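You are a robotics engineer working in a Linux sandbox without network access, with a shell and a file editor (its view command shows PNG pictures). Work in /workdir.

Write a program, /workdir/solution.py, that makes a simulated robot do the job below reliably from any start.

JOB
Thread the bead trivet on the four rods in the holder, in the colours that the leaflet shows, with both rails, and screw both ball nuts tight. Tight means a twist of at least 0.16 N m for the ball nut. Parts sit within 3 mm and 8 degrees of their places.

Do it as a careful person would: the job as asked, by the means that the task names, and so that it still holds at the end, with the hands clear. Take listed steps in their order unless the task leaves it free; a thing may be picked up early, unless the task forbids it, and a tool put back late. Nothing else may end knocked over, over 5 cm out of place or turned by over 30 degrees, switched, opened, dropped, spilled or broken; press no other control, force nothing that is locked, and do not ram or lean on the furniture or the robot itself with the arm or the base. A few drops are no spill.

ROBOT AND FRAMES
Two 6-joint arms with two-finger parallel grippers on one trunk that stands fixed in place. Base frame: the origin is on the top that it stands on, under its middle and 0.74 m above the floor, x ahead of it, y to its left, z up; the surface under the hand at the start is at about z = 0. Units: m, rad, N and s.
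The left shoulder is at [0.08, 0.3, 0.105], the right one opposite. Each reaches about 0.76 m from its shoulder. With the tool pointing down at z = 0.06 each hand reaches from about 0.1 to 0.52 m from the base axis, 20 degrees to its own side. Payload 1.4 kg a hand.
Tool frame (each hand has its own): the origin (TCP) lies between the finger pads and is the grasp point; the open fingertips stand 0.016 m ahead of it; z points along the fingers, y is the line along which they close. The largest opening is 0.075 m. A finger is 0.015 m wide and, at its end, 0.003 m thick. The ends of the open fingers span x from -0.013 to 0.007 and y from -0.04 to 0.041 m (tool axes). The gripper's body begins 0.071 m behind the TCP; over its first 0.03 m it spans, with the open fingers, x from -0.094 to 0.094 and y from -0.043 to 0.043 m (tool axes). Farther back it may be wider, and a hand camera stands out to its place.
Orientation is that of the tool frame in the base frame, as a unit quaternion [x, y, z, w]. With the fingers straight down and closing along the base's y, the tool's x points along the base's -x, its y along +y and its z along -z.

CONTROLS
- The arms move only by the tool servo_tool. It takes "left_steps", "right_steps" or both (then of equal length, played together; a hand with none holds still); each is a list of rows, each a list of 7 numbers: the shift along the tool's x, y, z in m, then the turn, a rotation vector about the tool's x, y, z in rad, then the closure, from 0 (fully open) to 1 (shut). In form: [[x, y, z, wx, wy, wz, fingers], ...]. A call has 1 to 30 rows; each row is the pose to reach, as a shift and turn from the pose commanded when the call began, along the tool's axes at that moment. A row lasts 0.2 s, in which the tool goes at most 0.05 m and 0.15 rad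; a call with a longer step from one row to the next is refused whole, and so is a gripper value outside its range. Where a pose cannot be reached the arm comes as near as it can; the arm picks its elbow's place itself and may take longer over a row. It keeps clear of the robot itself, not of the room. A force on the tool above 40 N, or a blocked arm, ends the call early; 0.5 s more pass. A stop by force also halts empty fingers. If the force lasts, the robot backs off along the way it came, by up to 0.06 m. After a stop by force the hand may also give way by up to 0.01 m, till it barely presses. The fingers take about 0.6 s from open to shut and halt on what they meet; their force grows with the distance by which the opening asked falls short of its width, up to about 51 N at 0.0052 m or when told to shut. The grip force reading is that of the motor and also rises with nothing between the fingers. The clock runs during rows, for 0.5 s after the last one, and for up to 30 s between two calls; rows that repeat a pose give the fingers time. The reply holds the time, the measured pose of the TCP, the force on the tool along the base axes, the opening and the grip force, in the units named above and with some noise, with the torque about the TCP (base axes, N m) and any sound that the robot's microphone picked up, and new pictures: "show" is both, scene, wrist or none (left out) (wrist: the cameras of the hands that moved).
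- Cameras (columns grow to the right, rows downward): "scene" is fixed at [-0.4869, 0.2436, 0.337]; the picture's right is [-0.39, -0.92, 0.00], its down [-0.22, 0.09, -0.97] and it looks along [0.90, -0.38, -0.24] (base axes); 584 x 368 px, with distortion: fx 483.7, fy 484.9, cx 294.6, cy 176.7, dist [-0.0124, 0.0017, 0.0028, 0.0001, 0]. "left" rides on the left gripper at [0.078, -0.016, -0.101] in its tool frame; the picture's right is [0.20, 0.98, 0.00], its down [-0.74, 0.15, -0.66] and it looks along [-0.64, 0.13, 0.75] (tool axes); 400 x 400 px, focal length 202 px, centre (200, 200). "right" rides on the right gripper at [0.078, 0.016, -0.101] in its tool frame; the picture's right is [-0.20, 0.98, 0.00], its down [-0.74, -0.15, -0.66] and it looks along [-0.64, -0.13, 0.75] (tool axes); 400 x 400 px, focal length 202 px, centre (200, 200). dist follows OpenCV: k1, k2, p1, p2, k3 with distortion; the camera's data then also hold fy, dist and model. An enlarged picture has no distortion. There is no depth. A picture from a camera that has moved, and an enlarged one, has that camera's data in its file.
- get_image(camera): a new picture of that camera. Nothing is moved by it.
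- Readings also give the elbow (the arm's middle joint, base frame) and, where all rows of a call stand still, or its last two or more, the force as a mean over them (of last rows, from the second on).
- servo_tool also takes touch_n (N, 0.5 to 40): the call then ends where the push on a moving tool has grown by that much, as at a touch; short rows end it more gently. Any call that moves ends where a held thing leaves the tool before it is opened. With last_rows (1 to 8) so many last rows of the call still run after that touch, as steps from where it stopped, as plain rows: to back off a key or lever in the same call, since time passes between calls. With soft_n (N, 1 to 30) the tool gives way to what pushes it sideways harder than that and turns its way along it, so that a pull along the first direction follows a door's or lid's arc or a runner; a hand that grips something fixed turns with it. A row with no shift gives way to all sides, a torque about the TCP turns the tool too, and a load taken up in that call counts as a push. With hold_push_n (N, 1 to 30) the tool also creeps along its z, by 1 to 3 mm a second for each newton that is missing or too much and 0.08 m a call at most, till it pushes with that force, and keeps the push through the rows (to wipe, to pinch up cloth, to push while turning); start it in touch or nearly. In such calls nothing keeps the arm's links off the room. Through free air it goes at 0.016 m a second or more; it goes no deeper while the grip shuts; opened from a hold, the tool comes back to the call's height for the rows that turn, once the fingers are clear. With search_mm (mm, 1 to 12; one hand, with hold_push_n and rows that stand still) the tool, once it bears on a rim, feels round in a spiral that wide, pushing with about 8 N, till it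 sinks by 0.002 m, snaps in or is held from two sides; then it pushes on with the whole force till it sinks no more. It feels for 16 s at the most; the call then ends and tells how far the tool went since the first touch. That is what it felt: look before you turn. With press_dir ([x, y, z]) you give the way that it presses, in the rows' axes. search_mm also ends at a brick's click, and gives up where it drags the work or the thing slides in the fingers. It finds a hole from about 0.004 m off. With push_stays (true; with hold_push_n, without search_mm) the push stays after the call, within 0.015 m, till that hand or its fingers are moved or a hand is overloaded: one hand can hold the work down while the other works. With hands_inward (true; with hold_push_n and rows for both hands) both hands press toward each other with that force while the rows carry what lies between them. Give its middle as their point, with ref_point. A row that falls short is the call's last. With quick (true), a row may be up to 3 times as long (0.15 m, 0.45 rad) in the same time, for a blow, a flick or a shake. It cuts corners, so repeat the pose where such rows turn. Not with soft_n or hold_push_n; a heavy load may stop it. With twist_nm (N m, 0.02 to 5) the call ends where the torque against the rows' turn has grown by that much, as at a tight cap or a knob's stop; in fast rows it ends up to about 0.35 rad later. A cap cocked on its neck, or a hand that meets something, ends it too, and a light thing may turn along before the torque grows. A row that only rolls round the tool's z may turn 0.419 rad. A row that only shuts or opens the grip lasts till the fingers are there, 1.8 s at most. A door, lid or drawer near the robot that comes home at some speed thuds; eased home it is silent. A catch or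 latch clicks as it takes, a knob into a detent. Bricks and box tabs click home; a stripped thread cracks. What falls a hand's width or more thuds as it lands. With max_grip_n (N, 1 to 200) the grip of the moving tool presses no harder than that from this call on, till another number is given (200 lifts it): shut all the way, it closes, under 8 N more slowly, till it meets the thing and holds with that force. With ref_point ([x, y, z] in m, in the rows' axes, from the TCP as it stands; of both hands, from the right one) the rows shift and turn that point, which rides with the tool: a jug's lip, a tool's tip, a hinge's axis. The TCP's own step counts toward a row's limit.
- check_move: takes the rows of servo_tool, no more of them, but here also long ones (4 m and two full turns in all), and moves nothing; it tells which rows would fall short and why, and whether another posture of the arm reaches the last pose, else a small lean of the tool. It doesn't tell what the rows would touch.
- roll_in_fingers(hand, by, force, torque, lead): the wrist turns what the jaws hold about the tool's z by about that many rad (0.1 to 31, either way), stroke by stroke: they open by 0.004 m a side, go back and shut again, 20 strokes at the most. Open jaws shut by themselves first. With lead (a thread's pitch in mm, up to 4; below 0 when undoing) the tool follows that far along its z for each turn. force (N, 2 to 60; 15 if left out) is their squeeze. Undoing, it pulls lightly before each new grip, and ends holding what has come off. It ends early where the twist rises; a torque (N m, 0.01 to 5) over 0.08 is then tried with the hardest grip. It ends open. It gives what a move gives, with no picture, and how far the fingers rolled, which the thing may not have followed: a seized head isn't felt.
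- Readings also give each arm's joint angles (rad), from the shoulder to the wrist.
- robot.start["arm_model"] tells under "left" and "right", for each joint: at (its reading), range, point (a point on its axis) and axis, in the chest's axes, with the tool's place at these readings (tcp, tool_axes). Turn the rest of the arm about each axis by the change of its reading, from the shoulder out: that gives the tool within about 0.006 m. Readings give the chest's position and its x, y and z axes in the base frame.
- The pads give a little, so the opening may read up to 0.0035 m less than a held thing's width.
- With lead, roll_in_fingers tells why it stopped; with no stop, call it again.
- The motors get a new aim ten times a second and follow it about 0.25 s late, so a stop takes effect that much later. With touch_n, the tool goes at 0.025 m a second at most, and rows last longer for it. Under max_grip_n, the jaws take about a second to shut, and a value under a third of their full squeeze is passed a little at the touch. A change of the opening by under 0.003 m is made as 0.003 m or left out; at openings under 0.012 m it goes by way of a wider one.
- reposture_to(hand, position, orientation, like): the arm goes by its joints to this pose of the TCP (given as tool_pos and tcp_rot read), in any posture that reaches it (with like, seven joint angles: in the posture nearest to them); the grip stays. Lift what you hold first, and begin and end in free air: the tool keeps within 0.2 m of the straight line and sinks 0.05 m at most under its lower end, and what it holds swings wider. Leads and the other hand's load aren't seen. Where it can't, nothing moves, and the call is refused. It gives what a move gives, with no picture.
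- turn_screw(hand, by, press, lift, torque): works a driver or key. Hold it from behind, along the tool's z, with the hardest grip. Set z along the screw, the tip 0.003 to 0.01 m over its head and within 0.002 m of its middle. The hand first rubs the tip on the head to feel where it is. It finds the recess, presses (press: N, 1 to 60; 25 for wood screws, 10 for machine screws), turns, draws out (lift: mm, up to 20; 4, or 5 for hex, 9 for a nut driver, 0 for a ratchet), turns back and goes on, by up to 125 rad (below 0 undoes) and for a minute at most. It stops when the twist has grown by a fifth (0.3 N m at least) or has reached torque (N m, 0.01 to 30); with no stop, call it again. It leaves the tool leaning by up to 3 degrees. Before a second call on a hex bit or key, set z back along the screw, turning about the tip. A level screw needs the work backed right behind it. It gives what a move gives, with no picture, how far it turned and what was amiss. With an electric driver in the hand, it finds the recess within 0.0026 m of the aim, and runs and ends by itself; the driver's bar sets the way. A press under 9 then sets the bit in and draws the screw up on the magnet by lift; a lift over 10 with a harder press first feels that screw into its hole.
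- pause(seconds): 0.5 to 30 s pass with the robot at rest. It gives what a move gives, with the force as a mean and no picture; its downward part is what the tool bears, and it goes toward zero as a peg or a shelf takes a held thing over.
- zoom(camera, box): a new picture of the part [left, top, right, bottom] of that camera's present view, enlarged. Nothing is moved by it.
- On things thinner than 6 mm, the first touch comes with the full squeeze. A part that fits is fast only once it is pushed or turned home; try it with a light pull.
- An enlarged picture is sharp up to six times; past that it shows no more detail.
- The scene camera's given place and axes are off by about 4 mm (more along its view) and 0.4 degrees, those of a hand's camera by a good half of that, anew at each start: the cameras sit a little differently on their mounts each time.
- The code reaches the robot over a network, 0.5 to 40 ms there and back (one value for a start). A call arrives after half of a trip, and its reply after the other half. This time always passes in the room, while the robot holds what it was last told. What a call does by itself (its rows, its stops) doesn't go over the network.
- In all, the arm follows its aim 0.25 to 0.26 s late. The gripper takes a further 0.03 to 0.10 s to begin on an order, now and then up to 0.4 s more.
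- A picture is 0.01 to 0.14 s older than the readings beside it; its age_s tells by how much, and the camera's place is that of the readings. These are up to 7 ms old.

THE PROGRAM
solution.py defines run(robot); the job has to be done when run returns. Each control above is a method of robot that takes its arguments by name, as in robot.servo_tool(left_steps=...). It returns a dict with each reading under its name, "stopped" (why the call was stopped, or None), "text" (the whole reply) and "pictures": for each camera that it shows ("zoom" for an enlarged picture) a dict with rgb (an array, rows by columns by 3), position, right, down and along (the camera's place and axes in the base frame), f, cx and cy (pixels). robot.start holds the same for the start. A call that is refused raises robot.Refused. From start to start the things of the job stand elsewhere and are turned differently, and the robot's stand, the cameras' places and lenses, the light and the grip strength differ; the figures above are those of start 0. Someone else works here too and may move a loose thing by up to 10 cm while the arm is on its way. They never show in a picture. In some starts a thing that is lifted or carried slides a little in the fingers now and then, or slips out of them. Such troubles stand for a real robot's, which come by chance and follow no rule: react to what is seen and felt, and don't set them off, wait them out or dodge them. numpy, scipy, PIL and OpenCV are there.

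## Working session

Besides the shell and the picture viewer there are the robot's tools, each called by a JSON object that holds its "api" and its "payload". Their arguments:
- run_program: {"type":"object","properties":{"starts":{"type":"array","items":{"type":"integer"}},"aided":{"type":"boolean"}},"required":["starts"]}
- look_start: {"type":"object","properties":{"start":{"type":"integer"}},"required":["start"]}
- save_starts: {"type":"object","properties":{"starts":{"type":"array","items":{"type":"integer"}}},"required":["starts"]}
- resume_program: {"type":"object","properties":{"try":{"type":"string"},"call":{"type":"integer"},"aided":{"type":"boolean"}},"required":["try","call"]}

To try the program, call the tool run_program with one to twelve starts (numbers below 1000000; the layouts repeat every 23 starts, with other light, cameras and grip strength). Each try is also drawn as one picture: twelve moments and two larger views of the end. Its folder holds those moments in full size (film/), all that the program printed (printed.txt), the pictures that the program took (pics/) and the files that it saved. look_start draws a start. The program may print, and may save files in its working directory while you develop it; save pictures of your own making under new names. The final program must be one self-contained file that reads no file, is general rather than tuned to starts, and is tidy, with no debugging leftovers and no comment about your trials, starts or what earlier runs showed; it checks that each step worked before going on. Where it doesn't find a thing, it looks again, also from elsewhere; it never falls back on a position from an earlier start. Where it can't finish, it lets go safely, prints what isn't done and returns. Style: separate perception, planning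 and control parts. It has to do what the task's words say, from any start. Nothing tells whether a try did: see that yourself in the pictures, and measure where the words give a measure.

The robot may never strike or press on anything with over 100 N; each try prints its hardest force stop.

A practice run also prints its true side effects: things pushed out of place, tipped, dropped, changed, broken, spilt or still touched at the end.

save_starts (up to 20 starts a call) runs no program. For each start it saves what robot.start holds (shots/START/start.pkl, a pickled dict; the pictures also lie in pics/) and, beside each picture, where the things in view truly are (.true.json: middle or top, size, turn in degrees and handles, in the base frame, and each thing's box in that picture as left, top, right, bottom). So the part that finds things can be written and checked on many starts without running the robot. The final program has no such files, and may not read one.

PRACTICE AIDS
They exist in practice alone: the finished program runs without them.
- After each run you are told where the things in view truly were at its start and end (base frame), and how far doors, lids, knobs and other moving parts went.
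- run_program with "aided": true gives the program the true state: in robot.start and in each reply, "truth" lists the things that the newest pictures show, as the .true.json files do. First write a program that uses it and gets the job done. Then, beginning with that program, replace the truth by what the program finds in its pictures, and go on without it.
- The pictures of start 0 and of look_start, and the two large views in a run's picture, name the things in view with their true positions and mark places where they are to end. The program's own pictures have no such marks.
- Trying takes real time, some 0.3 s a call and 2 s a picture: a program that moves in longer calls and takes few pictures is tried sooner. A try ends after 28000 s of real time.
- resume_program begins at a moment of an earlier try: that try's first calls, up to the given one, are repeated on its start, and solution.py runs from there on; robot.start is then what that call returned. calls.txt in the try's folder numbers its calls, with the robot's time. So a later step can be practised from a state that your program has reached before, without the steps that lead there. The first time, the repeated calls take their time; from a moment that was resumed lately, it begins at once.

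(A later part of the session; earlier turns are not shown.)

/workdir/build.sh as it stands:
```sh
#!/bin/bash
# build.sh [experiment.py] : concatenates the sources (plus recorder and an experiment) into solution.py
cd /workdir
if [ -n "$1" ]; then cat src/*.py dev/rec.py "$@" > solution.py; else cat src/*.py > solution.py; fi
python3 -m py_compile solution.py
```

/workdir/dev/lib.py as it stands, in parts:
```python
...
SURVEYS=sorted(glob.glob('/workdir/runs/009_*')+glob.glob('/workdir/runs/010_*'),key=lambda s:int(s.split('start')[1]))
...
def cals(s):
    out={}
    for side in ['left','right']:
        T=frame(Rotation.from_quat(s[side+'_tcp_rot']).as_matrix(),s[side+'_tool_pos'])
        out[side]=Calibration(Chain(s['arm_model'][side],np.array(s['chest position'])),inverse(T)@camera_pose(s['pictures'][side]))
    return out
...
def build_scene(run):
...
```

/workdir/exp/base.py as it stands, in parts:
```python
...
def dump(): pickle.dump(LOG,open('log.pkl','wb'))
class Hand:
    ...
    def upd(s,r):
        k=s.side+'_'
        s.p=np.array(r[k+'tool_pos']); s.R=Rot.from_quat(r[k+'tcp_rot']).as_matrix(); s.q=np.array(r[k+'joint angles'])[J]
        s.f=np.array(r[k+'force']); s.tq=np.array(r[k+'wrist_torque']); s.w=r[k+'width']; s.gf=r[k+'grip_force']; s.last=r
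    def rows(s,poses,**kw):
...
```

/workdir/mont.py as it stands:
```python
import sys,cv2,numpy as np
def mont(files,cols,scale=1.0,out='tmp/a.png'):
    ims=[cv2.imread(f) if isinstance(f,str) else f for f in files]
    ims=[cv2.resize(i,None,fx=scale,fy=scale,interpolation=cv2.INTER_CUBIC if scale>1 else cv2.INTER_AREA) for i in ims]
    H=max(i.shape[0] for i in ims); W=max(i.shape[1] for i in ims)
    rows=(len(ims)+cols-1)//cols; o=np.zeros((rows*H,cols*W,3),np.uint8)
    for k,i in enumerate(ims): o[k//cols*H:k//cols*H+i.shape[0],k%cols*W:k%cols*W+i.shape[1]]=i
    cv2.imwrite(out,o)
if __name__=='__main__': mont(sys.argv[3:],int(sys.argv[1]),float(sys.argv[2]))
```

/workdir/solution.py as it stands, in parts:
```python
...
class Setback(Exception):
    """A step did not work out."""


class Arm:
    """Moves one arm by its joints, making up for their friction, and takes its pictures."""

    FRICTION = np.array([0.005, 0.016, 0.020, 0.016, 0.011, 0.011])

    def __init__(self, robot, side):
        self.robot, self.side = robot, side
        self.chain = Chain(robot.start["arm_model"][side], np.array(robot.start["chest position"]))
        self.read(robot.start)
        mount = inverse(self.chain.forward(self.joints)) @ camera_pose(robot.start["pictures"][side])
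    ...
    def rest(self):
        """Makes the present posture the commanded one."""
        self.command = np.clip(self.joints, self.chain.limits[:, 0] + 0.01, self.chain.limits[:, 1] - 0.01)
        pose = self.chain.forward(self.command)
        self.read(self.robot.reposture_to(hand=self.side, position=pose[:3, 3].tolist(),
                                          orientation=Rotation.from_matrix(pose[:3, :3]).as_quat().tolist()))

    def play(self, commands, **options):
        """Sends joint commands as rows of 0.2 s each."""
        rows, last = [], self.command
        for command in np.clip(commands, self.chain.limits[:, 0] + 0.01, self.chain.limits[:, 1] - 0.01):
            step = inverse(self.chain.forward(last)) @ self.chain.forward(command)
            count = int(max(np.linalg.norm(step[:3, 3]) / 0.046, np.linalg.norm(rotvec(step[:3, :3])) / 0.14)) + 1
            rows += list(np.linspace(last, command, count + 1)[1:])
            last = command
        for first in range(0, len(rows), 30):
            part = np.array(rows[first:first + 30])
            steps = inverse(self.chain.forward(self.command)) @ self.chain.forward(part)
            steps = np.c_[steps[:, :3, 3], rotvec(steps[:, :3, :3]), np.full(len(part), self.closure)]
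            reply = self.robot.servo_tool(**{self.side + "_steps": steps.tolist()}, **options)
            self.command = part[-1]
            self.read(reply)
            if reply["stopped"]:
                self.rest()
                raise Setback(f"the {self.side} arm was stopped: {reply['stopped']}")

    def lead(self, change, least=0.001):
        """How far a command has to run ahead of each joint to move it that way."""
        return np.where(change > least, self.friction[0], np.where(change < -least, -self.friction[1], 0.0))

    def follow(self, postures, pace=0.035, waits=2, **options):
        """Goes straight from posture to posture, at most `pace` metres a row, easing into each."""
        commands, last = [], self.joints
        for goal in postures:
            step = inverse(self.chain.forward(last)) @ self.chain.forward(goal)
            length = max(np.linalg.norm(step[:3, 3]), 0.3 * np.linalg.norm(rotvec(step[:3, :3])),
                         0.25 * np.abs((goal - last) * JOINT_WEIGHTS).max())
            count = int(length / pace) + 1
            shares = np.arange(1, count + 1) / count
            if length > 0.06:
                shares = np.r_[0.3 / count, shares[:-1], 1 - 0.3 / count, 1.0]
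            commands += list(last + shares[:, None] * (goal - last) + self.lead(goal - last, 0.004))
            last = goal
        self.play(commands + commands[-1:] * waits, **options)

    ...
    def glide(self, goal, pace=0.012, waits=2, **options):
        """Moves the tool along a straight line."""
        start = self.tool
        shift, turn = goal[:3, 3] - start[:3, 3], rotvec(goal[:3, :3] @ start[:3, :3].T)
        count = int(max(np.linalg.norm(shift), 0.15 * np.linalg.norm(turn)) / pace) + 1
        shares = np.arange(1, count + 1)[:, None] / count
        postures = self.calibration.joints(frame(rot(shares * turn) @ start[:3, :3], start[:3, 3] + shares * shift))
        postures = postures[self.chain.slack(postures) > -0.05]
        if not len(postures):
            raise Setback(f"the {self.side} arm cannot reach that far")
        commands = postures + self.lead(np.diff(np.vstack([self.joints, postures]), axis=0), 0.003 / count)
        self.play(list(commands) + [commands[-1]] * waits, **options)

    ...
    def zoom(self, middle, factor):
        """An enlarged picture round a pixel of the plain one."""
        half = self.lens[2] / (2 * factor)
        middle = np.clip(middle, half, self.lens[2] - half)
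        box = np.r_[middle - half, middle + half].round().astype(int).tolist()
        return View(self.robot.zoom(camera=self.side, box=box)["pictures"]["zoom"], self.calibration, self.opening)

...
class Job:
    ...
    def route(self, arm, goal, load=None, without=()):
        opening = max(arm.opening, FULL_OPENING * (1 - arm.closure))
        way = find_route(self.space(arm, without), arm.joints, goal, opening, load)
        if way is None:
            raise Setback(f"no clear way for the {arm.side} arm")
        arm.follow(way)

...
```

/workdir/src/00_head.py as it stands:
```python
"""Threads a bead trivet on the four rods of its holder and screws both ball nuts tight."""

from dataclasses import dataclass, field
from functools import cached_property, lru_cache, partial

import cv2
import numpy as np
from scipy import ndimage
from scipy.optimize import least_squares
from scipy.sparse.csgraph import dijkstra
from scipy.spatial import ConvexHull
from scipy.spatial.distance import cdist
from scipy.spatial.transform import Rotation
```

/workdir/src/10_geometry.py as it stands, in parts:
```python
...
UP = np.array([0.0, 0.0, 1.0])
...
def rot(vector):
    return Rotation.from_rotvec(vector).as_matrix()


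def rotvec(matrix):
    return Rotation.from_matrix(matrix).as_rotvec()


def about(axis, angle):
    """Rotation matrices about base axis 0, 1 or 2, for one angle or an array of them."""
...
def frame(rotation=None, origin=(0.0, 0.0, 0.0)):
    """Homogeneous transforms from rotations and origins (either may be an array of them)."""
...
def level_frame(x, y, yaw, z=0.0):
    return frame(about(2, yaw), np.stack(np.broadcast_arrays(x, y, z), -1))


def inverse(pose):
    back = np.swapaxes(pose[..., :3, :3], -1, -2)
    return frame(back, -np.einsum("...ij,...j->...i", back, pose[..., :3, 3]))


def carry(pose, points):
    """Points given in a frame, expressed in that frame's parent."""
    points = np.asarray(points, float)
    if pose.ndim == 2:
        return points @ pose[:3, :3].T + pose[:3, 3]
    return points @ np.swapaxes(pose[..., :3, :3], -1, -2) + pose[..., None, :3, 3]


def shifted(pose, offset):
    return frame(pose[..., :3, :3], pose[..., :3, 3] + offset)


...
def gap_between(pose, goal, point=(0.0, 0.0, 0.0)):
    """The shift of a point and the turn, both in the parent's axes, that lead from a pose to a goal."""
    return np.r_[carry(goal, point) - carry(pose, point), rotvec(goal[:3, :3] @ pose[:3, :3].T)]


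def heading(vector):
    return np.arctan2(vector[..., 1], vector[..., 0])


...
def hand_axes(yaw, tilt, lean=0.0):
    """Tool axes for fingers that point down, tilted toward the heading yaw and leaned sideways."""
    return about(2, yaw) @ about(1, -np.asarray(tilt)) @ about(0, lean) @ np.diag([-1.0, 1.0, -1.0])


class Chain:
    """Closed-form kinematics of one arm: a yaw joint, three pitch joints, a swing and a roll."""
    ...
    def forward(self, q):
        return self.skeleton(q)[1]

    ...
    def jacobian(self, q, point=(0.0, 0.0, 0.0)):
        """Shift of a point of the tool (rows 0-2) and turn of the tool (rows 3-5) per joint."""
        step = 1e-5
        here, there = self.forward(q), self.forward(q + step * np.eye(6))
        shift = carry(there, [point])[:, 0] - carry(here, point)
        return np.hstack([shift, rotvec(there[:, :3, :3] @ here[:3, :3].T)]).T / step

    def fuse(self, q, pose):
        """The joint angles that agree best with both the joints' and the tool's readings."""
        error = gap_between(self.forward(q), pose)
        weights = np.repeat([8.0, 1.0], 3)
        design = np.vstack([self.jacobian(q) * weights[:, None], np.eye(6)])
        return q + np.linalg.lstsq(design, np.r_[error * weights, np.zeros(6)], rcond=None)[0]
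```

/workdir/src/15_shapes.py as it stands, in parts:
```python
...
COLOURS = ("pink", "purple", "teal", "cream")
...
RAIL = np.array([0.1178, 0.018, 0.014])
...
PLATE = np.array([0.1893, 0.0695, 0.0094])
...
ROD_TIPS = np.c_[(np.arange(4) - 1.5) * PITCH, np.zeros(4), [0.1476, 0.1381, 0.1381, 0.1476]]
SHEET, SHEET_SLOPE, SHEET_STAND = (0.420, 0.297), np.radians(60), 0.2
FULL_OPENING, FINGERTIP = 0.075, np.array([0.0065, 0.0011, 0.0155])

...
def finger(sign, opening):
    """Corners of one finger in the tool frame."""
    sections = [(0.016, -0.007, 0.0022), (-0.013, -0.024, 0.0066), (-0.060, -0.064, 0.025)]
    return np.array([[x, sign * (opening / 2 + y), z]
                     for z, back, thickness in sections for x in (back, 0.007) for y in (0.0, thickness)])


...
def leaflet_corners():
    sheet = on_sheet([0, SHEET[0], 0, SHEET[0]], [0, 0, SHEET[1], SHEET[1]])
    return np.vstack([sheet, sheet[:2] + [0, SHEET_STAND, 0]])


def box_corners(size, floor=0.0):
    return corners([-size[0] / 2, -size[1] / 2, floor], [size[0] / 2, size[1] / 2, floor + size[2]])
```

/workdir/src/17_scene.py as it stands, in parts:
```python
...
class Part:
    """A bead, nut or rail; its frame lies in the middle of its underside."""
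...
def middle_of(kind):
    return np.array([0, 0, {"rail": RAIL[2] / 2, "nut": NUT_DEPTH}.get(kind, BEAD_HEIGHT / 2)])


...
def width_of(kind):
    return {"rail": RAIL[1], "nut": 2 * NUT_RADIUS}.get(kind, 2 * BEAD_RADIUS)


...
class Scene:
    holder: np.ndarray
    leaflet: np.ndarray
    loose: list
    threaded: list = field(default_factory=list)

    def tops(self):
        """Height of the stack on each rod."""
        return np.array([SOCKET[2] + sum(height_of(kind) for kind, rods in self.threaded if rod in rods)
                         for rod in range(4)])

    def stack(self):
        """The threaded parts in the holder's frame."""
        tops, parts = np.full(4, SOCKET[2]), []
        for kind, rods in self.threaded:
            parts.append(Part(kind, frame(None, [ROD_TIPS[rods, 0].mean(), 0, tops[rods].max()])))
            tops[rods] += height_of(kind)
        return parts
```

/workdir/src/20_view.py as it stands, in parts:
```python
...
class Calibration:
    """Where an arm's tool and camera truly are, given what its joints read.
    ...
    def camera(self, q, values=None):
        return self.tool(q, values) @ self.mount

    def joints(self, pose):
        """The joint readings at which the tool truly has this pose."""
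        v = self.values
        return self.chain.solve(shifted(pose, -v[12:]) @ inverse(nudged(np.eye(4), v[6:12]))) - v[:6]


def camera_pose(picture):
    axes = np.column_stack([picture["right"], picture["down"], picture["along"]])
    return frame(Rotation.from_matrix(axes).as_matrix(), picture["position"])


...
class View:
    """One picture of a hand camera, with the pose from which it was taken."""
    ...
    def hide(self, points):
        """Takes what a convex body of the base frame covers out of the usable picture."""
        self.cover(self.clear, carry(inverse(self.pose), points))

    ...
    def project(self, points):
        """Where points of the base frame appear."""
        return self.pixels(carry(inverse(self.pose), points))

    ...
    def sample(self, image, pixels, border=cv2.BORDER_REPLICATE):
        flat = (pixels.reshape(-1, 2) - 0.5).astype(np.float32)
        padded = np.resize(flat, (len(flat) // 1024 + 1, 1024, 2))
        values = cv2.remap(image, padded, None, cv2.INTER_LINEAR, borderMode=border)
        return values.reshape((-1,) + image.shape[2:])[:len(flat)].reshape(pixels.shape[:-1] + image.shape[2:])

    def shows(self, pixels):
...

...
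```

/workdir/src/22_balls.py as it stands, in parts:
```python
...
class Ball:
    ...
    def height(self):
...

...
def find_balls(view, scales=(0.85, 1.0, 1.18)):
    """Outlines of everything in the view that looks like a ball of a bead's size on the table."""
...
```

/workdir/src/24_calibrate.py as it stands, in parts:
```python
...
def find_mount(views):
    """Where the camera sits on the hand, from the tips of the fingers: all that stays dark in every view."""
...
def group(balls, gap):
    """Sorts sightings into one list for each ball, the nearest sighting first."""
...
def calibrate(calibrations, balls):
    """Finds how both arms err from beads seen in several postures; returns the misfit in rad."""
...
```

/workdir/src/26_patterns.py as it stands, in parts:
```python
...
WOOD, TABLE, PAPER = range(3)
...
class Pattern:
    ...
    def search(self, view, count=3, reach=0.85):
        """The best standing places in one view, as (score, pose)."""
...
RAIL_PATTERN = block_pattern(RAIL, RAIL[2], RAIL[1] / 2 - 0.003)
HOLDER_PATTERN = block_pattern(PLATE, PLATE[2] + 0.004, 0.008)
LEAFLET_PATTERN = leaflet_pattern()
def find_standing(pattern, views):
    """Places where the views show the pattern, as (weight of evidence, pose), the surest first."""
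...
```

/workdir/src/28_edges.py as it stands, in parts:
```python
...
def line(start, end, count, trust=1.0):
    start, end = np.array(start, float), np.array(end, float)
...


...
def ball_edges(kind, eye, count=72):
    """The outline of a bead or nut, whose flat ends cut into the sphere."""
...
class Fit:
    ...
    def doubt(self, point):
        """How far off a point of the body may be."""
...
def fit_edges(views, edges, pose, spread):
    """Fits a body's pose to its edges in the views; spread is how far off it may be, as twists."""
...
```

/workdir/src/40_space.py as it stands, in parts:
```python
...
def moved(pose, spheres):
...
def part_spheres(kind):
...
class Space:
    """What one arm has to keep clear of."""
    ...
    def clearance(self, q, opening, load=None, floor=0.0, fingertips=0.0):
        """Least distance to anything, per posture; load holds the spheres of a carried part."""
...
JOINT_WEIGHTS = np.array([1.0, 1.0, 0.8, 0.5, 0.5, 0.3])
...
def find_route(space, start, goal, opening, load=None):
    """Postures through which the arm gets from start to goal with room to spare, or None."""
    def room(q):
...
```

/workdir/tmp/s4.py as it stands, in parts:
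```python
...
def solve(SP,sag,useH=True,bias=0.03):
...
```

```bash
cd /workdir && export PYTHONPATH=$PYTHONPATH:/workdir && sed -i 's/np.array(\[0.0065, 0.0011, 0.0155\])/np.array([0.0061, 0.0017, 0.0149])/; s/(0.016, -0.007, 0.0022), (-0.013, -0.024, 0.0066)/(0.016, -0.007, 0.003), (-0.013, -0.024, 0.007)/' src/15_shapes.py
cat > src/50_arm.py <<'E'


# ======================================================================================
# Control
# ======================================================================================

class Setback(Exception):
    """A step did not work out."""


SHOULDER = np.eye(6)[1]


class Arm:
    """Moves one arm by its joints, making up for their friction, and takes its pictures."""

    FRICTION = np.array([[0.005, 0.019, 0.012, 0.012, 0.010, 0.009], [0.005, 0.019, 0.019, 0.012, 0.010, 0.009]])

    def __init__(self, robot, side):
        self.robot, self.side = robot, side
        self.chain = Chain(robot.start["arm_model"][side], np.array(robot.start["chest position"]))
        self.read(robot.start)
        picture = robot.start["pictures"][side]
        self.calibration = Calibration(self.chain, inverse(self.chain.forward(self.joints)) @ camera_pose(picture))
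        self.focal, self.centre = picture["f"], np.array([picture["cx"], picture["cy"]])
        self.size = np.array(picture["rgb"].shape[1::-1])
        self.friction = self.FRICTION.copy()
        self.closure, self.command, self.load = 0.0, self.joints, None
        self.rest()

    @property
    def tool(self):
        return self.calibration.tool(self.joints)

    def read(self, reply):
        value = {name[len(self.side) + 1:]: v for name, v in reply.items() if name.startswith(self.side + "_")}
        self.joints = self.chain.fuse(np.array(value["joint angles"])[Chain.JOINTS],
                                      frame(Rotation.from_quat(value["tcp_rot"]).as_matrix(), value["tool_pos"]))
        self.opening = value["width"]
        self.force, self.torque = np.array(value["force"]), np.array(value["wrist_torque"])

    def within_limits(self, q):
        return np.clip(q, self.chain.limits[:, 0] + 0.01, self.chain.limits[:, 1] - 0.01)

    def rest(self):
        """Makes the present posture the commanded one."""
        self.command = self.within_limits(self.joints)
        pose = self.chain.forward(self.command)
        self.read(self.robot.reposture_to(hand=self.side, position=pose[:3, 3].tolist(),
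                                          orientation=Rotation.from_matrix(pose[:3, :3]).as_quat().tolist()))

    def play(self, commands, **options):
        """Sends joint commands as rows of 0.2 s each."""
        rows, last = [], self.command
        for command in self.within_limits(commands):
            step = gap_between(self.chain.forward(last), self.chain.forward(command))
            count = int(max(np.linalg.norm(step[:3]) / 0.044, np.linalg.norm(step[3:]) / 0.135)) + 1
            rows += list(np.linspace(last, command, count + 1)[1:])
            last = command
        for first in range(0, len(rows), 30):
            part = np.array(rows[first:first + 30])
            steps = inverse(self.chain.forward(self.command)) @ self.chain.forward(part)
            steps = np.c_[steps[:, :3, 3], rotvec(steps[:, :3, :3]), np.full(len(part), self.closure)]
            reply = self.robot.servo_tool(**{self.side + "_steps": steps.tolist()}, **options)
            self.command = part[-1]
            self.read(reply)
            if reply["stopped"]:
                self.rest()
                raise Setback(f"the {self.side} arm was stopped: {reply['stopped']}")

    def lead(self, change, least):
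        """How far a command has to run ahead of each joint to move it that way."""
        return np.where(change > least, self.friction[0], np.where(change < -least, -self.friction[1], 0.0))

    def learn(self, change, rate=0.5):
        """Takes the friction of joints that have just slid from how far they trail their command."""
        for way, sign in enumerate((1, -1)):
            trail = np.clip(sign * (self.command - self.joints), -0.003, 2.2 * self.FRICTION[way])
            self.friction[way] += (sign * change > 0.012) * rate * (trail - self.friction[way])

    def follow(self, postures, pace=0.035):
        """Goes straight from posture to posture, at most `pace` metres a row, easing into each."""
        commands, last = [], self.joints
        for goal in postures:
            step, change = gap_between(self.chain.forward(last), self.chain.forward(goal)), goal - last
            length = max(np.linalg.norm(step[:3]), 0.3 * np.linalg.norm(step[3:]),
                         0.25 * np.abs(change * JOINT_WEIGHTS).max())
            count = int(length / pace) + 1
            shares = np.arange(1, count + 1) / count
            if length > 0.06:
                shares = np.r_[0.3 / count, shares[:-1], 1 - 0.3 / count, 1.0]
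            commands += list(last + shares[:, None] * change + self.lead(change, 0.004))
            last = goal
        self.play(commands + commands[-1:] * 2)
        self.learn(change, 0.3)

    def glide(self, goal, pace=0.012):
        """Moves the tool along a straight line."""
        start, gap = self.tool, gap_between(self.tool, goal)
        count = int(max(np.linalg.norm(gap[:3]), 0.15 * np.linalg.norm(gap[3:])) / pace) + 1
        shares = np.arange(1, count + 1)[:, None] / count
        poses = frame(rot(shares * gap[3:]) @ start[:3, :3], start[:3, 3] + shares * gap[:3])
        postures = self.calibration.joints(poses)
        postures = postures[self.chain.slack(postures) > -0.05]
        if not len(postures):
            raise Setback(f"the {self.side} arm cannot reach that far")
        commands = postures + self.lead(np.diff(np.vstack([self.joints, postures]), axis=0), 0.003 / count)
        self.play(list(commands) + [commands[-1]] * 2)

    def come_to(self, goal, rate=0.6):
        """Comes down to a posture from the same side of every joint, so that play and friction repeat."""
        back, ahead = goal - [0.012, 0.016, 0.016, 0.02, 0.016, 0.016] - self.friction[1], goal + self.friction[0]
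        self.play([back] * 3 + [0.25 * back + 0.75 * ahead] + [ahead] * 3 + [goal])
        self.friction[0] = np.clip(self.friction[0] + rate * (goal - self.joints), -0.005, 2.5 * self.FRICTION[0])

    def posture_for(self, tool):
        q = self.calibration.joints(tool)
        if self.chain.slack(q) < 0:
            raise Setback(f"the {self.side} arm cannot reach that pose")
        return q

    def swung(self, q, point, height):
        """The posture in which the shoulder alone has brought a point of the tool to a height."""
        for _ in range(2):
            rise = height - carry(self.calibration.tool(q), point)[2]
            q = q + SHOULDER * rise / self.chain.jacobian(q, point)[2, 1]
        return q

    def miss(self, goal, point):
        """By how much a point of the tool would miss its place in the goal if the shoulder swung it there."""
        there = self.swung(self.joints, point, carry(goal, point)[2])
        return gap_between(self.calibration.tool(there), goal, point)

    def aim(self, goal, point, gap, accept, tries=5):
        """Hovers so that a swing of the shoulder would bring the tool to the goal."""
        hover = self.swung(self.posture_for(goal), point, carry(goal, point)[2] + gap)
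        for attempt in range(tries):
            self.come_to(hover, 0.8 if attempt == 0 else 0.5)
            if accept(self.miss(goal, point)):
                break

    def dip(self, point, height, pace=0.003):
        """Lowers or lifts a point of the tool with the shoulder alone: the other joints stay stuck."""
        start = self.joints
        change = self.swung(start, point, height) - start
        count = int(abs(height - carry(self.tool, point)[2]) / pace) + 1
        commands = start + np.arange(1, count + 1)[:, None] / count * change + self.lead(change, 0.001)
        self.play(list(commands) + [commands[-1]] * 2)

    def open_to(self, opening, at_once=True):
        self.closure = float(np.clip(1 - opening / FULL_OPENING, 0, 1))
        if at_once:
            self.play([self.joints] * 3)

    def shut(self, force):
        self.closure = 1.0
        self.play([self.joints] * 3, max_grip_n=force)

    def look(self):
        return View(self.robot.get_image(camera=self.side)["pictures"][self.side], self.calibration, self.opening)

    def zoom(self, middle, half):
        """An enlarged picture round a pixel of the plain one."""
        half = int(np.clip(half, self.size.min() / 12, self.size.min() / 2))
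        middle = np.clip(middle, half, self.size - half).round().astype(int)
        reply = self.robot.zoom(camera=self.side, box=np.r_[middle - half, middle + half].tolist())
        return View(reply["pictures"]["zoom"], self.calibration, self.opening)

    def zoom_on(self, points, margin):
        """An enlarged picture that shows these points of the base frame, with a margin round them."""
        local = carry(inverse(self.calibration.camera(self.joints)), np.reshape(points, (-1, 3)))
        depth = np.maximum(local[:, 2:], 0.02)
        pixels, margins = local[:, :2] / depth * self.focal + self.centre, margin / depth * self.focal
        low, high = np.clip([(pixels - margins).min(0), (pixels + margins).max(0)], 0, self.size)
        return self.zoom((low + high) / 2, (high - low).max() / 2)
E
cat > src/42_grasps.py <<'E'


# ---------------------------------------------------------------- grips, and where they work

STANDOFF, HOVER = 0.045, 0.016
YAWS = np.radians(np.arange(0, 360, 10))


@dataclass(eq=False)
class Grip:
    """A way of holding a part: its pose in the tool's frame before and after the fingers shut."""
    approach: np.ndarray
    hold: np.ndarray
    cost: float
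    central: bool


def make_grip(kind, tilt, lean=0, skew=0, offset=0.0):
    def seen_from_tool(axes):
        pinch = [-0.002, 0, 0.014 if kind == "rail" else 0.010]
        return inverse(frame(axes, middle_of(kind) + [offset, 0, 0.001 * (kind != "rail" and kind == "nut"
                                                                          or kind == "rail")] - axes @ pinch))

    cost = (abs(tilt - 20) / 20) ** 2 + abs(lean) / 6 + abs(skew) / 12 + abs(offset) / 0.03
    return Grip(seen_from_tool(hand_axes(*np.radians([skew, tilt, lean]))),
                seen_from_tool(hand_axes(0.0, np.radians(tilt))), cost, not (lean or skew or offset))


@lru_cache
def grips(kind):
    found = [make_grip(kind, tilt) for tilt in (-30, -15, 0, 10, 15, 20, 25, 30, 35, 40)]
    if kind == "rail":
        found += [make_grip(kind, tilt, lean, skew, offset) for tilt in (0, 20, 35) for lean in (-14, 0, 14)
                  for skew in (-22, 0, 22) for offset in (-0.04, 0.0, 0.04) if lean or skew or offset]
    return found


def approach_opening(kind):
    return width_of(kind) + 0.022


def release_opening(kind):
    return width_of(kind) + 0.007


def sinking(kind, rods):
    """How far below the highest tip of its rods a part's underside is taken before it is let go."""
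    return {"rail": 0.018, "nut": 0.008}.get(kind, 0.015)


def turned(kind, poses):
    """The poses in which a part is as good as in the given ones."""
    turns = frame(about(2, np.array([0, np.pi]) if kind == "rail" else YAWS))
    return (np.reshape(poses, (-1, 1, 4, 4)) @ turns).reshape(-1, 4, 4)


def withdrawn(tool, distance):
    return tool @ frame(None, np.multiply.outer(distance, -UP))


def mouth_of(rods):
    """Where, in the holder's frame, a part's underside first meets its rods."""
    return ROD_TIPS[rods].mean(0) * [1, 1, 0] + ROD_TIPS[rods].max(0) * UP


@dataclass(eq=False)
class Option:
    """A grip on a part in some pose, the pose of the tool for it, and how much it is disliked."""
    grip: Grip
    part: np.ndarray
    tool: np.ndarray
    cost: float


def rate(space, poses, choices, holds, path, room, least, enough):
    """Options for every grip at every pose whose path is in reach and clear."""
    if not len(poses) or not choices:
        return []
    tools = (poses[None] @ inverse(np.array(holds))[:, None]).reshape(-1, 4, 4)
    q = space.calibration.joints(path(tools[:, None]))
    slack = space.calibration.chain.slack(q).min(1)
    usable = np.nonzero(slack > 0.05)[0]
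    if not len(usable):
        return []
    gaps = room(q[usable]).reshape(len(usable), -1).min(1)
    strain = 0.6 * (q[usable, 0, 4] - np.pi / 2) ** 2 + 0.3 * q[usable, 0, 5] ** 2 + 0.05 / slack[usable]
    costs = strain + 4 * np.clip((enough - gaps) / (enough - least), 0, 1) ** 2
    return [Option(choices[k // len(poses)], poses[k % len(poses)], tools[k], cost + choices[k // len(poses)].cost)
            for k, cost, gap in zip(usable, costs, gaps) if gap > least]


def table_options(space, kind, poses, choices, held=False):
    """Ways to take a part from the table in these poses, or to set a held one down there."""
    return rate(space, turned(kind, poses), choices, [grip.hold if held else grip.approach for grip in choices],
                lambda tools: withdrawn(tools, np.array([0, 0.5, 1]) * STANDOFF),
                lambda q: space.clearance(q, approach_opening(kind), fingertips=0.02), 0.005, 0.016)


def rod_options(space, holder, kind, rods, choices):
    """Ways to bring a part over its rods and down onto them; a view along the row is disliked."""
    def path(tools):
        down = shifted(tools, np.multiply.outer([0, HOVER + 0.008, -sinking(kind, rods)], UP))
        return np.hstack([down, withdrawn(down[:, 2:], np.array([0.015, 0.03]))])

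    options = rate(space, turned(kind, holder @ frame(None, mouth_of(rods))), choices, [g.hold for g in choices],
                   path, lambda q: space.clearance(q, release_opening(kind)), 0.002, 0.007)
    for option in options:
        option.cost += 0.8 * (option.tool[:3, 1] @ holder[:3, 1]) ** 4
    return options


def cheapest_by(key, options):
    return {key(option): option for option in sorted(options, key=lambda option: -option.cost)}
E
python3 - <<'E'
s=open('/workdir/src/42_grasps.py').read()
s=s.replace('''        return inverse(frame(axes, middle_of(kind) + [offset, 0, 0.001 * (kind != "rail" and kind == "nut"
                                                                          or kind == "rail")] - axes @ pinch))
''','''        return inverse(frame(axes, middle_of(kind) + [offset, 0, 0.001 * (kind not in COLOURS)] - axes @ pinch))
''').replace("def sinking(kind, rods):","def sinking(kind):").replace("sinking(kind, rods)","sinking(kind)")
open('/workdir/src/42_grasps.py','w').write(s)
s=open('/workdir/src/17_scene.py').read()
s=s.replace("    loose: list\n","    loose: list\n    bare: np.ndarray = None\n").replace("    threaded: list = field(default_factory=list)\n","    threaded: list = field(default_factory=list)\n")
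open('/workdir/src/17_scene.py','w').write(s)
E
cat > src/44_plans.py <<'E'


# ---------------------------------------------------------------- which arm takes which part where

@dataclass
class Move:
    """One carry of a part: onto its rods or, if rods is None, to a better place on the table."""
    arm: object
    part: Part
    take: Option
    put: Option
    rods: list
    cost: float


def ways_onto(spaces, scene, kind, rods):
    """For each arm and grip, the best way of bringing such a part onto the rods."""
    central = [grip for grip in grips(kind) if grip.central]
    return {arm: cheapest_by(lambda o: o.grip, rod_options(space([]), scene.holder, kind, rods, central))
            for arm, space in spaces.items()}


def direct_moves(spaces, parts, rods, onto):
    return [Move(arm, part, take, onto[arm][take.grip], rods, take.cost + onto[arm][take.grip].cost)
            for arm, space in spaces.items() for part in parts
            for take in table_options(space([part]), part.kind, part.pose, list(onto[arm]))]


def free_spots(scene, kind, without):
    """Poses on the bare table in which such a part would lie well clear of everything else."""
    cells = scene.bare[(np.round(scene.bare / CELL) % 3 == 0).all(1)]
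    yaws = np.radians(np.arange(0, 180, 20)) if kind == "rail" else np.zeros(1)
    poses = level_frame(cells[:, :1], cells[:, 1:], yaws).reshape(-1, 4, 4)
    half = np.array([RAIL[0] / 2 if kind == "rail" else 0.0, 0, 0])
    spine = carry(poses, np.linspace(-half, half, 7))[..., :2]
    others = [moved(p.pose, part_spheres(p.kind))[:, :2] for p in scene.loose if p is not without]
    on_bare = cKDTree(scene.bare).query(spine)[0].max(1) < CELL
    return poses[on_bare & (cKDTree(np.vstack(others + [[[9.0, 9.0]]])).query(spine)[0].min(1) > 0.055)]


def relay_moves(spaces, scene, parts, onto):
    """Moves to places on the table from which a part can then be brought onto its rods."""
    def key(option):
        return tuple(np.round(np.r_[option.part[:2, 3], np.abs(option.part[:2, 0]), np.prod(option.part[:2, 0])], 3))

    moves = []
    for part in parts:
        spots, onward = free_spots(scene, part.kind, part), []
        for arm, space in spaces.items():
            for option in table_options(space([part]), part.kind, spots, list(onto[arm])):
                option.cost += onto[arm][option.grip].cost
                onward.append(option)
        onward = cheapest_by(key, onward)
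        onward = dict(sorted(onward.items(), key=lambda item: item[1].cost)[:150])
        for arm, space in spaces.items():
            takes = cheapest_by(lambda o: o.grip, table_options(space([part]), part.kind, part.pose, grips(part.kind)))
            choices = sorted(takes, key=lambda grip: takes[grip].cost)[:8]
            poses = np.array([option.part for option in onward.values()]).reshape(-1, 4, 4)
            for put in table_options(space([part]), part.kind, poses, choices, held=True):
                cost = takes[put.grip].cost + put.cost - put.grip.cost + onward[key(put)].cost
                moves.append(Move(arm, part, takes[put.grip], put, None, cost))
    return moves
E
cat > src/29_looks.py <<'E'


# ---------------------------------------------------------------- parts and holder from close by

CELL = 0.01


def outline(kind, pose, view):
    """Points round a part as the view shows it."""
    if kind == "rail":
        return carry(pose, box_corners(RAIL + 0.001, -0.0005))
    return carry(pose, ball_edges(kind, carry(inverse(pose), view.pose[:3, 3]), 24)[:, :3])


def fit_part(views, kind, pose, shift, turn=(0.0, 0.0, 0.0)):
    """The pose of a part that lies within about that shift and, for a rail, that turn of a guess."""
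    spread = np.r_[np.multiply(turn, kind == "rail"), np.broadcast_to(shift, 3)]
    return fit_edges(views, partial(part_edges, kind), pose, spread)


def fit_holder(views, scene, doubt):
    """The holder's pose in the views; doubt is how far the rods' tips may be from where they were last seen."""
    spread = np.diag(np.r_[np.full(3, 1.5 * doubt + 0.002), np.full(3, doubt)])
    spread[3:, :3] = np.cross(ROD_TIPS.mean(0), spread[:3, :3].T).T
    return fit_edges(views, partial(holder_edges, scene.stack()), scene.holder, spread)


def bare_table(views):
    """The cells of the table round which the views show nothing but table."""
    axes = np.arange(0.0, 0.7, CELL), np.arange(-0.7, 0.7, CELL)
    cells = np.stack(np.meshgrid(*axes, [0.0], indexing="ij"), -1)[:, :, 0]
    green, total = np.zeros((2,) + cells.shape[:2])
    for view in views:
        pixels = view.project(cells)
        weight = view.shows(pixels) / np.linalg.norm(cells - view.pose[:3, 3], axis=-1) ** 4
        green, total = green + weight * view.sample(view.surfaces, pixels)[..., TABLE], total + weight
    return cells[ndimage.distance_transform_edt(green > 0.6 * total) > 3][:, :2]
E
sed -i 's/from scipy.spatial import ConvexHull/from scipy.spatial import ConvexHull, cKDTree/' src/00_head.py
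cat > src/60_job.py <<'E'


# ======================================================================================
# The job
# ======================================================================================

SURVEY = [(0.17, 10, -25, 0.16, 3), (0.17, 25, 25, 0.16, 3), (0.17, 40, 75, 0.16, 3),
          (0.2, 65, 65, 0.25, 25), (0.2, 25, 25, 0.25, 25), (0.2, -15, -15, 0.25, 25)]
PARKED = (0.17, 0, 0, 0.19, 15)
GRIP_FORCE = 25


def lookout(arm, radius, bearing, facing, height, tilt):
    """A posture by the tool's place from the arm's foot; bearing and facing are degrees toward the middle."""
    bearing, facing = np.radians([bearing, facing]) * -np.sign(arm.chain.foot[1])
    place = arm.chain.foot + [radius * np.cos(bearing), radius * np.sin(bearing), height]
    return arm.chain.solve(frame(hand_axes(facing, np.radians(tilt)), place))


def note(*words):
    pass


class Job:
    def __init__(self, robot):
        self.arms = [Arm(robot, side) for side in ("left", "right")]
        self.scene = None

    # ------------------------------------------------------------ getting about

    def other(self, arm):
        return self.arms[1 - self.arms.index(arm)]

    def space(self, arm, without=()):
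        other = self.other(arm)
        return Space(self.scene, arm.calibration, other.calibration, lookout(other, *PARKED), without)

    def park(self, arm):
        if np.abs(arm.joints - lookout(arm, *PARKED)).max() > 0.1:
            self.route(arm, lookout(arm, *PARKED))

    def travel(self, arm, goal):
        self.park(self.other(arm))
        self.route(arm, goal)

    def route(self, arm, goal):
        opening = max(arm.opening, FULL_OPENING * (1 - arm.closure))
        load = arm.load and moved(arm.load.pose, part_spheres(arm.load.kind))
        way = find_route(self.space(arm), arm.joints, goal, opening, load)
        if way is None:
            raise Setback(f"no clear way for the {arm.side} arm")
        arm.follow(way)

    # ------------------------------------------------------------ looking round

    def survey(self):
        views = []
        for arm in self.arms:
            arm.follow([lookout(arm, *PARKED)])
        for arm in self.arms:
            plain = []
            for spot in SURVEY:
                arm.follow([lookout(arm, *spot)])
                plain.append(arm.look())
                if spot[-1] > 20:
                    views += [arm.zoom([x, 110], 100) for x in (100, 300)]
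            arm.follow([lookout(arm, *PARKED)])
            arm.calibration.mount = find_mount(plain)
            views += plain
        balls = [ball for view in views for ball in find_balls(view)]
        note("misfit", calibrate([arm.calibration for arm in self.arms], balls))
        for view in views:
            view.pose = view.calibration.camera(view.joints)
        leaflet = find_standing(LEAFLET_PATTERN, views)[0][1]
        holder = find_standing(HOLDER_PATTERN, views)[0][1]
        for view in views:
            view.hide(carry(leaflet, leaflet_corners()))
        loose = [Part("rail", pose) for _, pose in find_standing(RAIL_PATTERN, views)[:2]]
        groups = group([b for b in balls if abs(b.excess) < 0.15 and b.view.shows(b.view.pixels(b.ray))], 0.03)
        groups.sort(key=lambda g: -sum(b.support / b.distance ** 2 for b in g))
        for kind in COLOURS + ("nut",):
            loose += [Part(kind, frame(None, g[0].place - middle_of(kind)))
                      for g in groups if g[0].kind == kind][:2 if kind == "nut" else 4]
        self.scene = Scene(holder, leaflet, loose, bare_table(views))

    def plan(self, kind, rods):
        spaces = {arm: partial(self.space, arm) for arm in self.arms}
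        parts = [part for part in self.scene.loose if part.kind == kind]
        onto = ways_onto(spaces, self.scene, kind, rods)
        moves = direct_moves(spaces, parts, rods, onto) or relay_moves(spaces, self.scene, parts, onto)
        if not moves:
            raise Setback(f"no {kind} part is within reach")
        return min(moves, key=lambda move: move.cost)

    # ------------------------------------------------------------ taking and setting down

    def locate(self, arm, part):
        """Finds a part again from close by, and every ball round it."""
        view = arm.look()
        view.hide(carry(self.scene.leaflet, leaflet_corners()))
        if part.kind == "rail":
            guesses = [part.pose] + [pose for _, pose in RAIL_PATTERN.search(view, 2, 0.4)]
            fits = [fit_part([view], "rail", guess, 0.005, (0.01, 0.01, 0.06)) for guess in guesses]
            fit = max(fits, key=lambda f: f.support)
            note("rail fits", [(round(f.support, 2), f.count) for f in fits])
            if fit.support < 0.6:
                self.scene.loose.remove(part)
                raise Setback("the rail is not where it was")
            part.pose = min(turned("rail", fit.pose), key=lambda pose: -pose[:3, 0] @ part.pose[:3, 0])
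            return
        balls = [b for b in find_balls(view) if abs(b.excess) < 0.15 and b.distance < 0.35]
        found = False
        for ball in balls:
            same = [p for p in self.scene.loose if p.kind == ball.kind and np.linalg.norm(p.middle - ball.place) < 0.025]
            if same:
                same[0].pose = shifted(same[0].pose, ball.place - same[0].middle)
                found |= same[0] is part
            else:
                note("new", ball.kind, ball.place)
                self.scene.loose.append(Part(ball.kind, frame(None, ball.place - middle_of(ball.kind))))
        if not found:
            self.scene.loose.remove(part)
            raise Setback(f"the {part.kind} part is not where it was")

    def measure(self, arm, kind, pose, shift, turn):
        """Takes a close picture of a part and fits its pose; returns the picture as well."""
        points = carry(pose, box_corners(RAIL) if kind == "rail" else [middle_of(kind)])
        view = arm.zoom_on(points, 0.008 if kind == "rail" else 0.027)
        fit = fit_part([view], kind, pose, shift, turn)
        note("  part sup %.2f n %d" % (fit.support, fit.count), "moved", gap_between(pose, fit.pose) * 1e3)
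        if fit.support < 0.55:
            raise Setback(f"the {kind} part does not show where it should be")
        return fit.pose, view

    def measure_load(self, arm, shift=0.003, turn=(0.02, 0.04, 0.02)):
        if abs(arm.opening - width_of(arm.load.kind) + 0.001) > 0.004:
            raise Setback(f"the {arm.side} hand has lost its part")
        pose, view = self.measure(arm, arm.load.kind, arm.tool @ arm.load.pose, shift, turn)
        arm.load.pose = inverse(view.pose @ inverse(arm.calibration.mount)) @ pose
        return view

    def pick(self, arm, part, take):
        arm.open_to(approach_opening(part.kind), at_once=False)
        self.travel(arm, arm.posture_for(withdrawn(take.tool, STANDOFF)))
        to_tool, expected = inverse(part.pose) @ take.tool, part.pose
        self.locate(arm, part)
        gap = gap_between(expected, part.pose)
        if np.linalg.norm(gap[:3]) > 0.018 or np.linalg.norm(gap[3:]) > 0.15:
            raise Setback(f"the {part.kind} part has moved")
        pinch = carry(take.grip.approach, middle_of(part.kind))
        part.pose, _ = self.measure(arm, part.kind, part.pose, 0.004, (0.01, 0.01, 0.02))
        arm.glide(withdrawn(part.pose @ to_tool, 0.018))
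        part.pose, _ = self.measure(arm, part.kind, part.pose, 0.002, (0.01, 0.01, 0.02))
        goal = part.pose @ to_tool
        arm.aim(goal, pinch, 0.002, lambda miss: np.linalg.norm(miss[:3]) < 0.0012, tries=3)
        note("  at", gap_between(arm.tool, goal, pinch) * 1e3)
        if carry(arm.tool, pinch)[2] > carry(goal, pinch)[2] + 0.001:
            arm.dip(pinch, carry(goal, pinch)[2])
        note("  down", gap_between(arm.tool, goal, pinch) * 1e3, arm.force)
        arm.shut(GRIP_FORCE)
        hold = take.grip.hold
        if take.grip.central:
            hold = inverse(arm.tool) @ goal @ take.grip.approach
        arm.load = Part(part.kind, hold)
        self.scene.loose.remove(part)
        arm.glide(withdrawn(goal, STANDOFF))
        self.measure_load(arm, turn=(0.04, 0.06, 0.04))
        note("  held", gap_between(take.grip.hold, arm.load.pose, middle_of(part.kind)) * 1e3, arm.opening)

    def set_down(self, arm, put):
        kind = arm.load.kind
        self.travel(arm, arm.posture_for(withdrawn(put.tool, STANDOFF)))
        self.measure_load(arm)
        goal = put.part @ inverse(arm.load.pose)
        arm.glide(shifted(goal, 0.008 * UP))
        arm.glide(shifted(goal, -0.003 * UP), pace=0.003)
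        arm.open_to(approach_opening(kind))
        self.scene.loose.append(Part(kind, put.part))
        arm.load = None
        arm.glide(withdrawn(arm.tool, STANDOFF))

    # ------------------------------------------------------------ threading

    def sight_holder(self, arm, doubt):
        """Measures the held part and the holder against each other."""
        views = [self.measure_load(arm)] if arm.load else []
        corners_of_holder = np.vstack([box_corners(PLATE), ROD_TIPS])
        views.append(arm.zoom_on(carry(self.scene.holder, corners_of_holder), 0.01))
        for view in views if arm.load else []:
            view.hide(outline(arm.load.kind, arm.tool @ arm.load.pose, view))
        fit = fit_holder(views, self.scene, doubt)
        note("  holder sup %.2f n %d doubt %.2f" % (fit.support, fit.count, fit.doubt(ROD_TIPS.mean(0)) * 1e3),
             "moved", gap_between(self.scene.holder, fit.pose, ROD_TIPS.mean(0)) * 1e3)
        if fit.support < 0.6:
            raise Setback("the holder does not show where it should be")
        self.scene.holder = fit.pose
        return views[-1]

    def line_up(self, arm, rods, put):
        """Hovers with the held part so that a swing of the shoulder will set it on its rods."""
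        kind, entry = arm.load.kind, inverse(self.scene.holder) @ put.part
        reach = ROD_TIPS[-1, 0] if kind == "rail" else 0.0
        gap = 0.007 + 0.4 * (ROD_TIPS[:, 2].max() - mouth_of(rods)[2])

        def goal():
            return self.scene.holder @ entry @ inverse(arm.load.pose)

        def size(miss):
            return max(np.linalg.norm(miss[:3]) + reach * abs(miss[5]), 0.03 * np.linalg.norm(miss[3:5]))

        above = shifted(goal(), (HOVER + 0.008) * UP)
        if kind == "rail":
            above = above @ frame(None, [0, 0.022 * np.sign(arm.calibration.mount[1, 3]), 0])
        self.travel(arm, arm.posture_for(above))
        arm.come_to(arm.posture_for(shifted(above, -0.008 * UP)), 0.8)
        self.sight_holder(arm, 0.005)
        for _ in range(4):
            arm.aim(goal(), arm.load.place, gap, lambda miss: size(miss) < 0.0005)
            note("  aimed", arm.miss(goal(), arm.load.place) * 1e3)
            self.sight_holder(arm, 0.001)
            note("  miss", arm.miss(goal(), arm.load.place) * 1e3)
            if size(arm.miss(goal(), arm.load.place)) < (0.0012 if kind in COLOURS else 0.0008):
                break

    def thread(self, arm, rods, put):
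        kind = arm.load.kind
        self.line_up(arm, rods, put)
        arm.dip(arm.load.place, carry(self.scene.holder, mouth_of(rods))[2] - sinking(kind))
        self.sight_holder(arm, 0.002)
        offset = carry(inverse(self.scene.holder) @ arm.tool, arm.load.place) - mouth_of(rods)
        note("  sunk", offset * 1e3, arm.force)
        if np.hypot(*offset[:2]) > 0.005 or offset[2] > 0.005 - sinking(kind):
            raise Setback(f"the {kind} part has not gone onto its rod")
        arm.open_to(release_opening(kind))
        arm.load = None
        arm.glide(withdrawn(arm.tool, 0.03))
        self.scene.threaded.append((kind, rods))
        self.sight_holder(arm, 0.002)

    def recover(self):
        for arm in self.arms:
            if arm.load and abs(arm.opening - width_of(arm.load.kind) + 0.001) > 0.004:
                arm.load = None
            if np.linalg.norm(arm.tool[:2, 3] - self.scene.holder[:2, 3]) < 0.1 and arm.tool[2, 3] < 0.19:
                arm.dip(np.zeros(3), 0.195)

    def place(self, kind, rods):
        for _ in range(8):
            try:
                holding = [arm for arm in self.arms if arm.load]
                if holding:
                    arm = holding[0]
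                    grip = Grip(arm.load.pose, arm.load.pose, 0.0, True)
                    put = min(rod_options(self.space(arm), self.scene.holder, kind, rods, [grip]), key=lambda o: o.cost)
                    return self.thread(arm, rods, put)
                move = self.plan(kind, rods)
                note("==", kind, rods, move.arm.side, move.part.place, move.rods, "%.1f" % move.cost)
                self.pick(move.arm, move.part, move.take)
                if move.rods:
                    return self.thread(move.arm, rods, move.put)
                self.set_down(move.arm, move.put)
            except Setback as setback:
                note("!!", setback)
                self.recover()
        raise Setback(f"the {kind} part could not be placed")
E
cat > dev/rec.py <<'E'


# ---------------------------------------------------------------- dev only
import pickle as _pickle, time as _time, traceback as _tb, os as _os
np.set_printoptions(precision=1, suppress=True, linewidth=170)
_LOG = open('log.txt', 'w'); _REC = [None]
def note(*words):
    words = [np.round(w * 1e3) if isinstance(w, np.ndarray) and w.shape == (3,) and 0 < np.abs(w).max() < 0.8 and words[0] in ('==', 'new') else w for w in words]
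    print(_REC[0].n if _REC[0] else '', *words, file=_LOG, flush=True)
    if words[0] == '!!': print(_REC[0].n if _REC[0] else '', *words)
class Recorder:
    def __init__(self, robot, n=0):
        self._r = robot; self.start = robot.start; self.Refused = robot.Refused; self.n = n; _REC[0] = self
        self._f = open('rec.pkl', 'wb'); _pickle.dump(dict(robot.start, first_call=n), self._f); self._f.flush()
    def __getattr__(self, name):
        def call(**kw):
            try:
                r = getattr(self._r, name)(**kw)
            except self.Refused as e:
                self.n += 1; _pickle.dump((name, kw, str(e)), self._f); self._f.flush(); raise
            self.n += 1; self.last = r
            if 'heard' in r['text']: note('heard', r['text'].split('heard')[1][:30].strip())
            s = dict(r); s['pictures'] = {k: dict(p, rgb=cv2.imencode('.png', p['rgb'])[1]) for k, p in r.get('pictures', {}).items()}
            _pickle.dump((name, kw, s), self._f); self._f.flush()
            return r
        return call
def _plain(x):
    if isinstance(x, Arm): return ('Arm', {k: _plain(v) for k, v in x.__dict__.items() if k not in ('robot', 'chain')})
    if type(x).__name__ in ('Part', 'Scene', 'Calibration', 'Chain', 'Job'): return (type(x).__name__, {k: _plain(v) for k, v in x.__dict__.items()})
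    return [_plain(v) for v in x] if isinstance(x, list) else x
def _build(x):
    if isinstance(x, tuple) and len(x) == 2 and isinstance(x[1], dict):
        o = object.__new__(globals()[x[0]]); o.__dict__.update({k: _build(v) for k, v in x[1].items()})
        if x[0] == 'Arm': o.chain = o.calibration.chain
        return o
    return [_build(v) for v in x] if isinstance(x, list) else x
def checkpoint(job):
    _pickle.dump(_plain(job), open('ck_%d.pkl' % _REC[0].n, 'wb')); note('checkpoint')
def restore(robot, path):
    job = _build(_pickle.load(open(path, 'rb'))); robot = Recorder(robot, int(path.split('ck_')[1][:-4]))
    for arm in job.arms: arm.robot = robot
    return robot, job
ROWS = [['pink','purple','purple','pink'],['cream','pink','pink','cream'],'rail',['teal','cream','cream','teal'],['purple','teal','teal','purple'],'rail']
STEPS = [s for row in ROWS for s in ([('rail',[0,1,2,3])] if row == 'rail' else [(k,[i]) for i,k in enumerate(row)])]
E
cat > exp/f3.py <<'E'


def run(robot):
    robot=Recorder(robot); t=_time.time()
    job=Job(robot); job.survey(); checkpoint(job)
    for kind,rods in STEPS:
        try: job.place(kind,rods)
        except Setback as e: print(e); break
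        checkpoint(job)
    print(_time.time()-t)
E
./build.sh exp/f3.py && cat > tmp/s9.py <<'E'
import sys; sys.path.insert(0,'dev')
from lib import *
for run in SURVEYS[:12:3]:
    C,V,sc=build_scene(run); sc.bare=bare_table(V['left']+V['right'])
    class A:
        def __init__(s,c,side): s.calibration=c; s.chain=c.chain; s.side=side
    job=object.__new__(Job); job.arms=[A(c,k) for k,c in C.items()]; job.scene=sc
    for kind,rods in (('pink',[0]),('pink',[1]),('rail',[0,1,2,3])):
        t=time.time(); m=job.plan(kind,rods); print(run[-7:],len(sc.bare),kind,m.arm.side,m.part.place,m.rods,m.put.part[:3,3],'%.1f %.1fs'%(m.cost,time.time()-t),np.degrees(heading(m.put.tool[:3,2])-heading(sc.holder[:3,0])).round())
E
python3 tmp/s9.py
```

```text
_start0 3818 pink right [ 0.1517 -0.0201  0.004 ] [0] [ 0.3846 -0.1277  0.1476] 0.5 0.4s -130.0
_start0 3818 pink right [ 0.1517 -0.0201  0.004 ] [1] [ 0.3661 -0.1086  0.1381] 1.0 0.5s -150.0
_start0 3818 rail left [0.3017 0.2697 0.    ] None [0.39 0.06 0.  ] 1.7 2.7s -174.0
_start7 4901 pink right [ 0.2075 -0.016   0.004 ] [0] [ 0.4063 -0.127   0.1476] 0.6 0.3s -130.0
_start7 4901 pink right [ 0.2075 -0.016   0.004 ] [1] [ 0.3879 -0.1079  0.1381] 1.2 0.4s -150.0
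_start7 4901 rail left [0.2837 0.1417 0.    ] [0, 1, 2, 3] [ 0.3787 -0.0984  0.1476] 6.2 0.0s -180.0
start11 3411 pink left [0.3477 0.3013 0.004 ] [0] [0.3617 0.0962 0.1476] 0.5 0.4s -50.0
start11 3411 pink left [0.3477 0.3013 0.004 ] [1] [0.3805 0.1149 0.1381] 1.3 0.4s -30.0
start11 3411 rail left [ 0.1695 -0.148   0.    ] None [ 0.24 -0.03  0.  ] 2.9 2.7s -145.0
start16 3218 pink right [ 0.4258 -0.2896  0.004 ] [0] [ 0.4067 -0.1129  0.1476] 0.7 0.3s -130.0
start16 3218 pink right [ 0.4258 -0.2896  0.004 ] [1] [ 0.3876 -0.0946  0.1381] 1.3 0.3s -140.0
start16 3218 rail left [0.2591 0.148  0.    ] [0, 1, 2, 3] [ 0.378  -0.0854  0.1476] 2.2 0.0s -180.0
```

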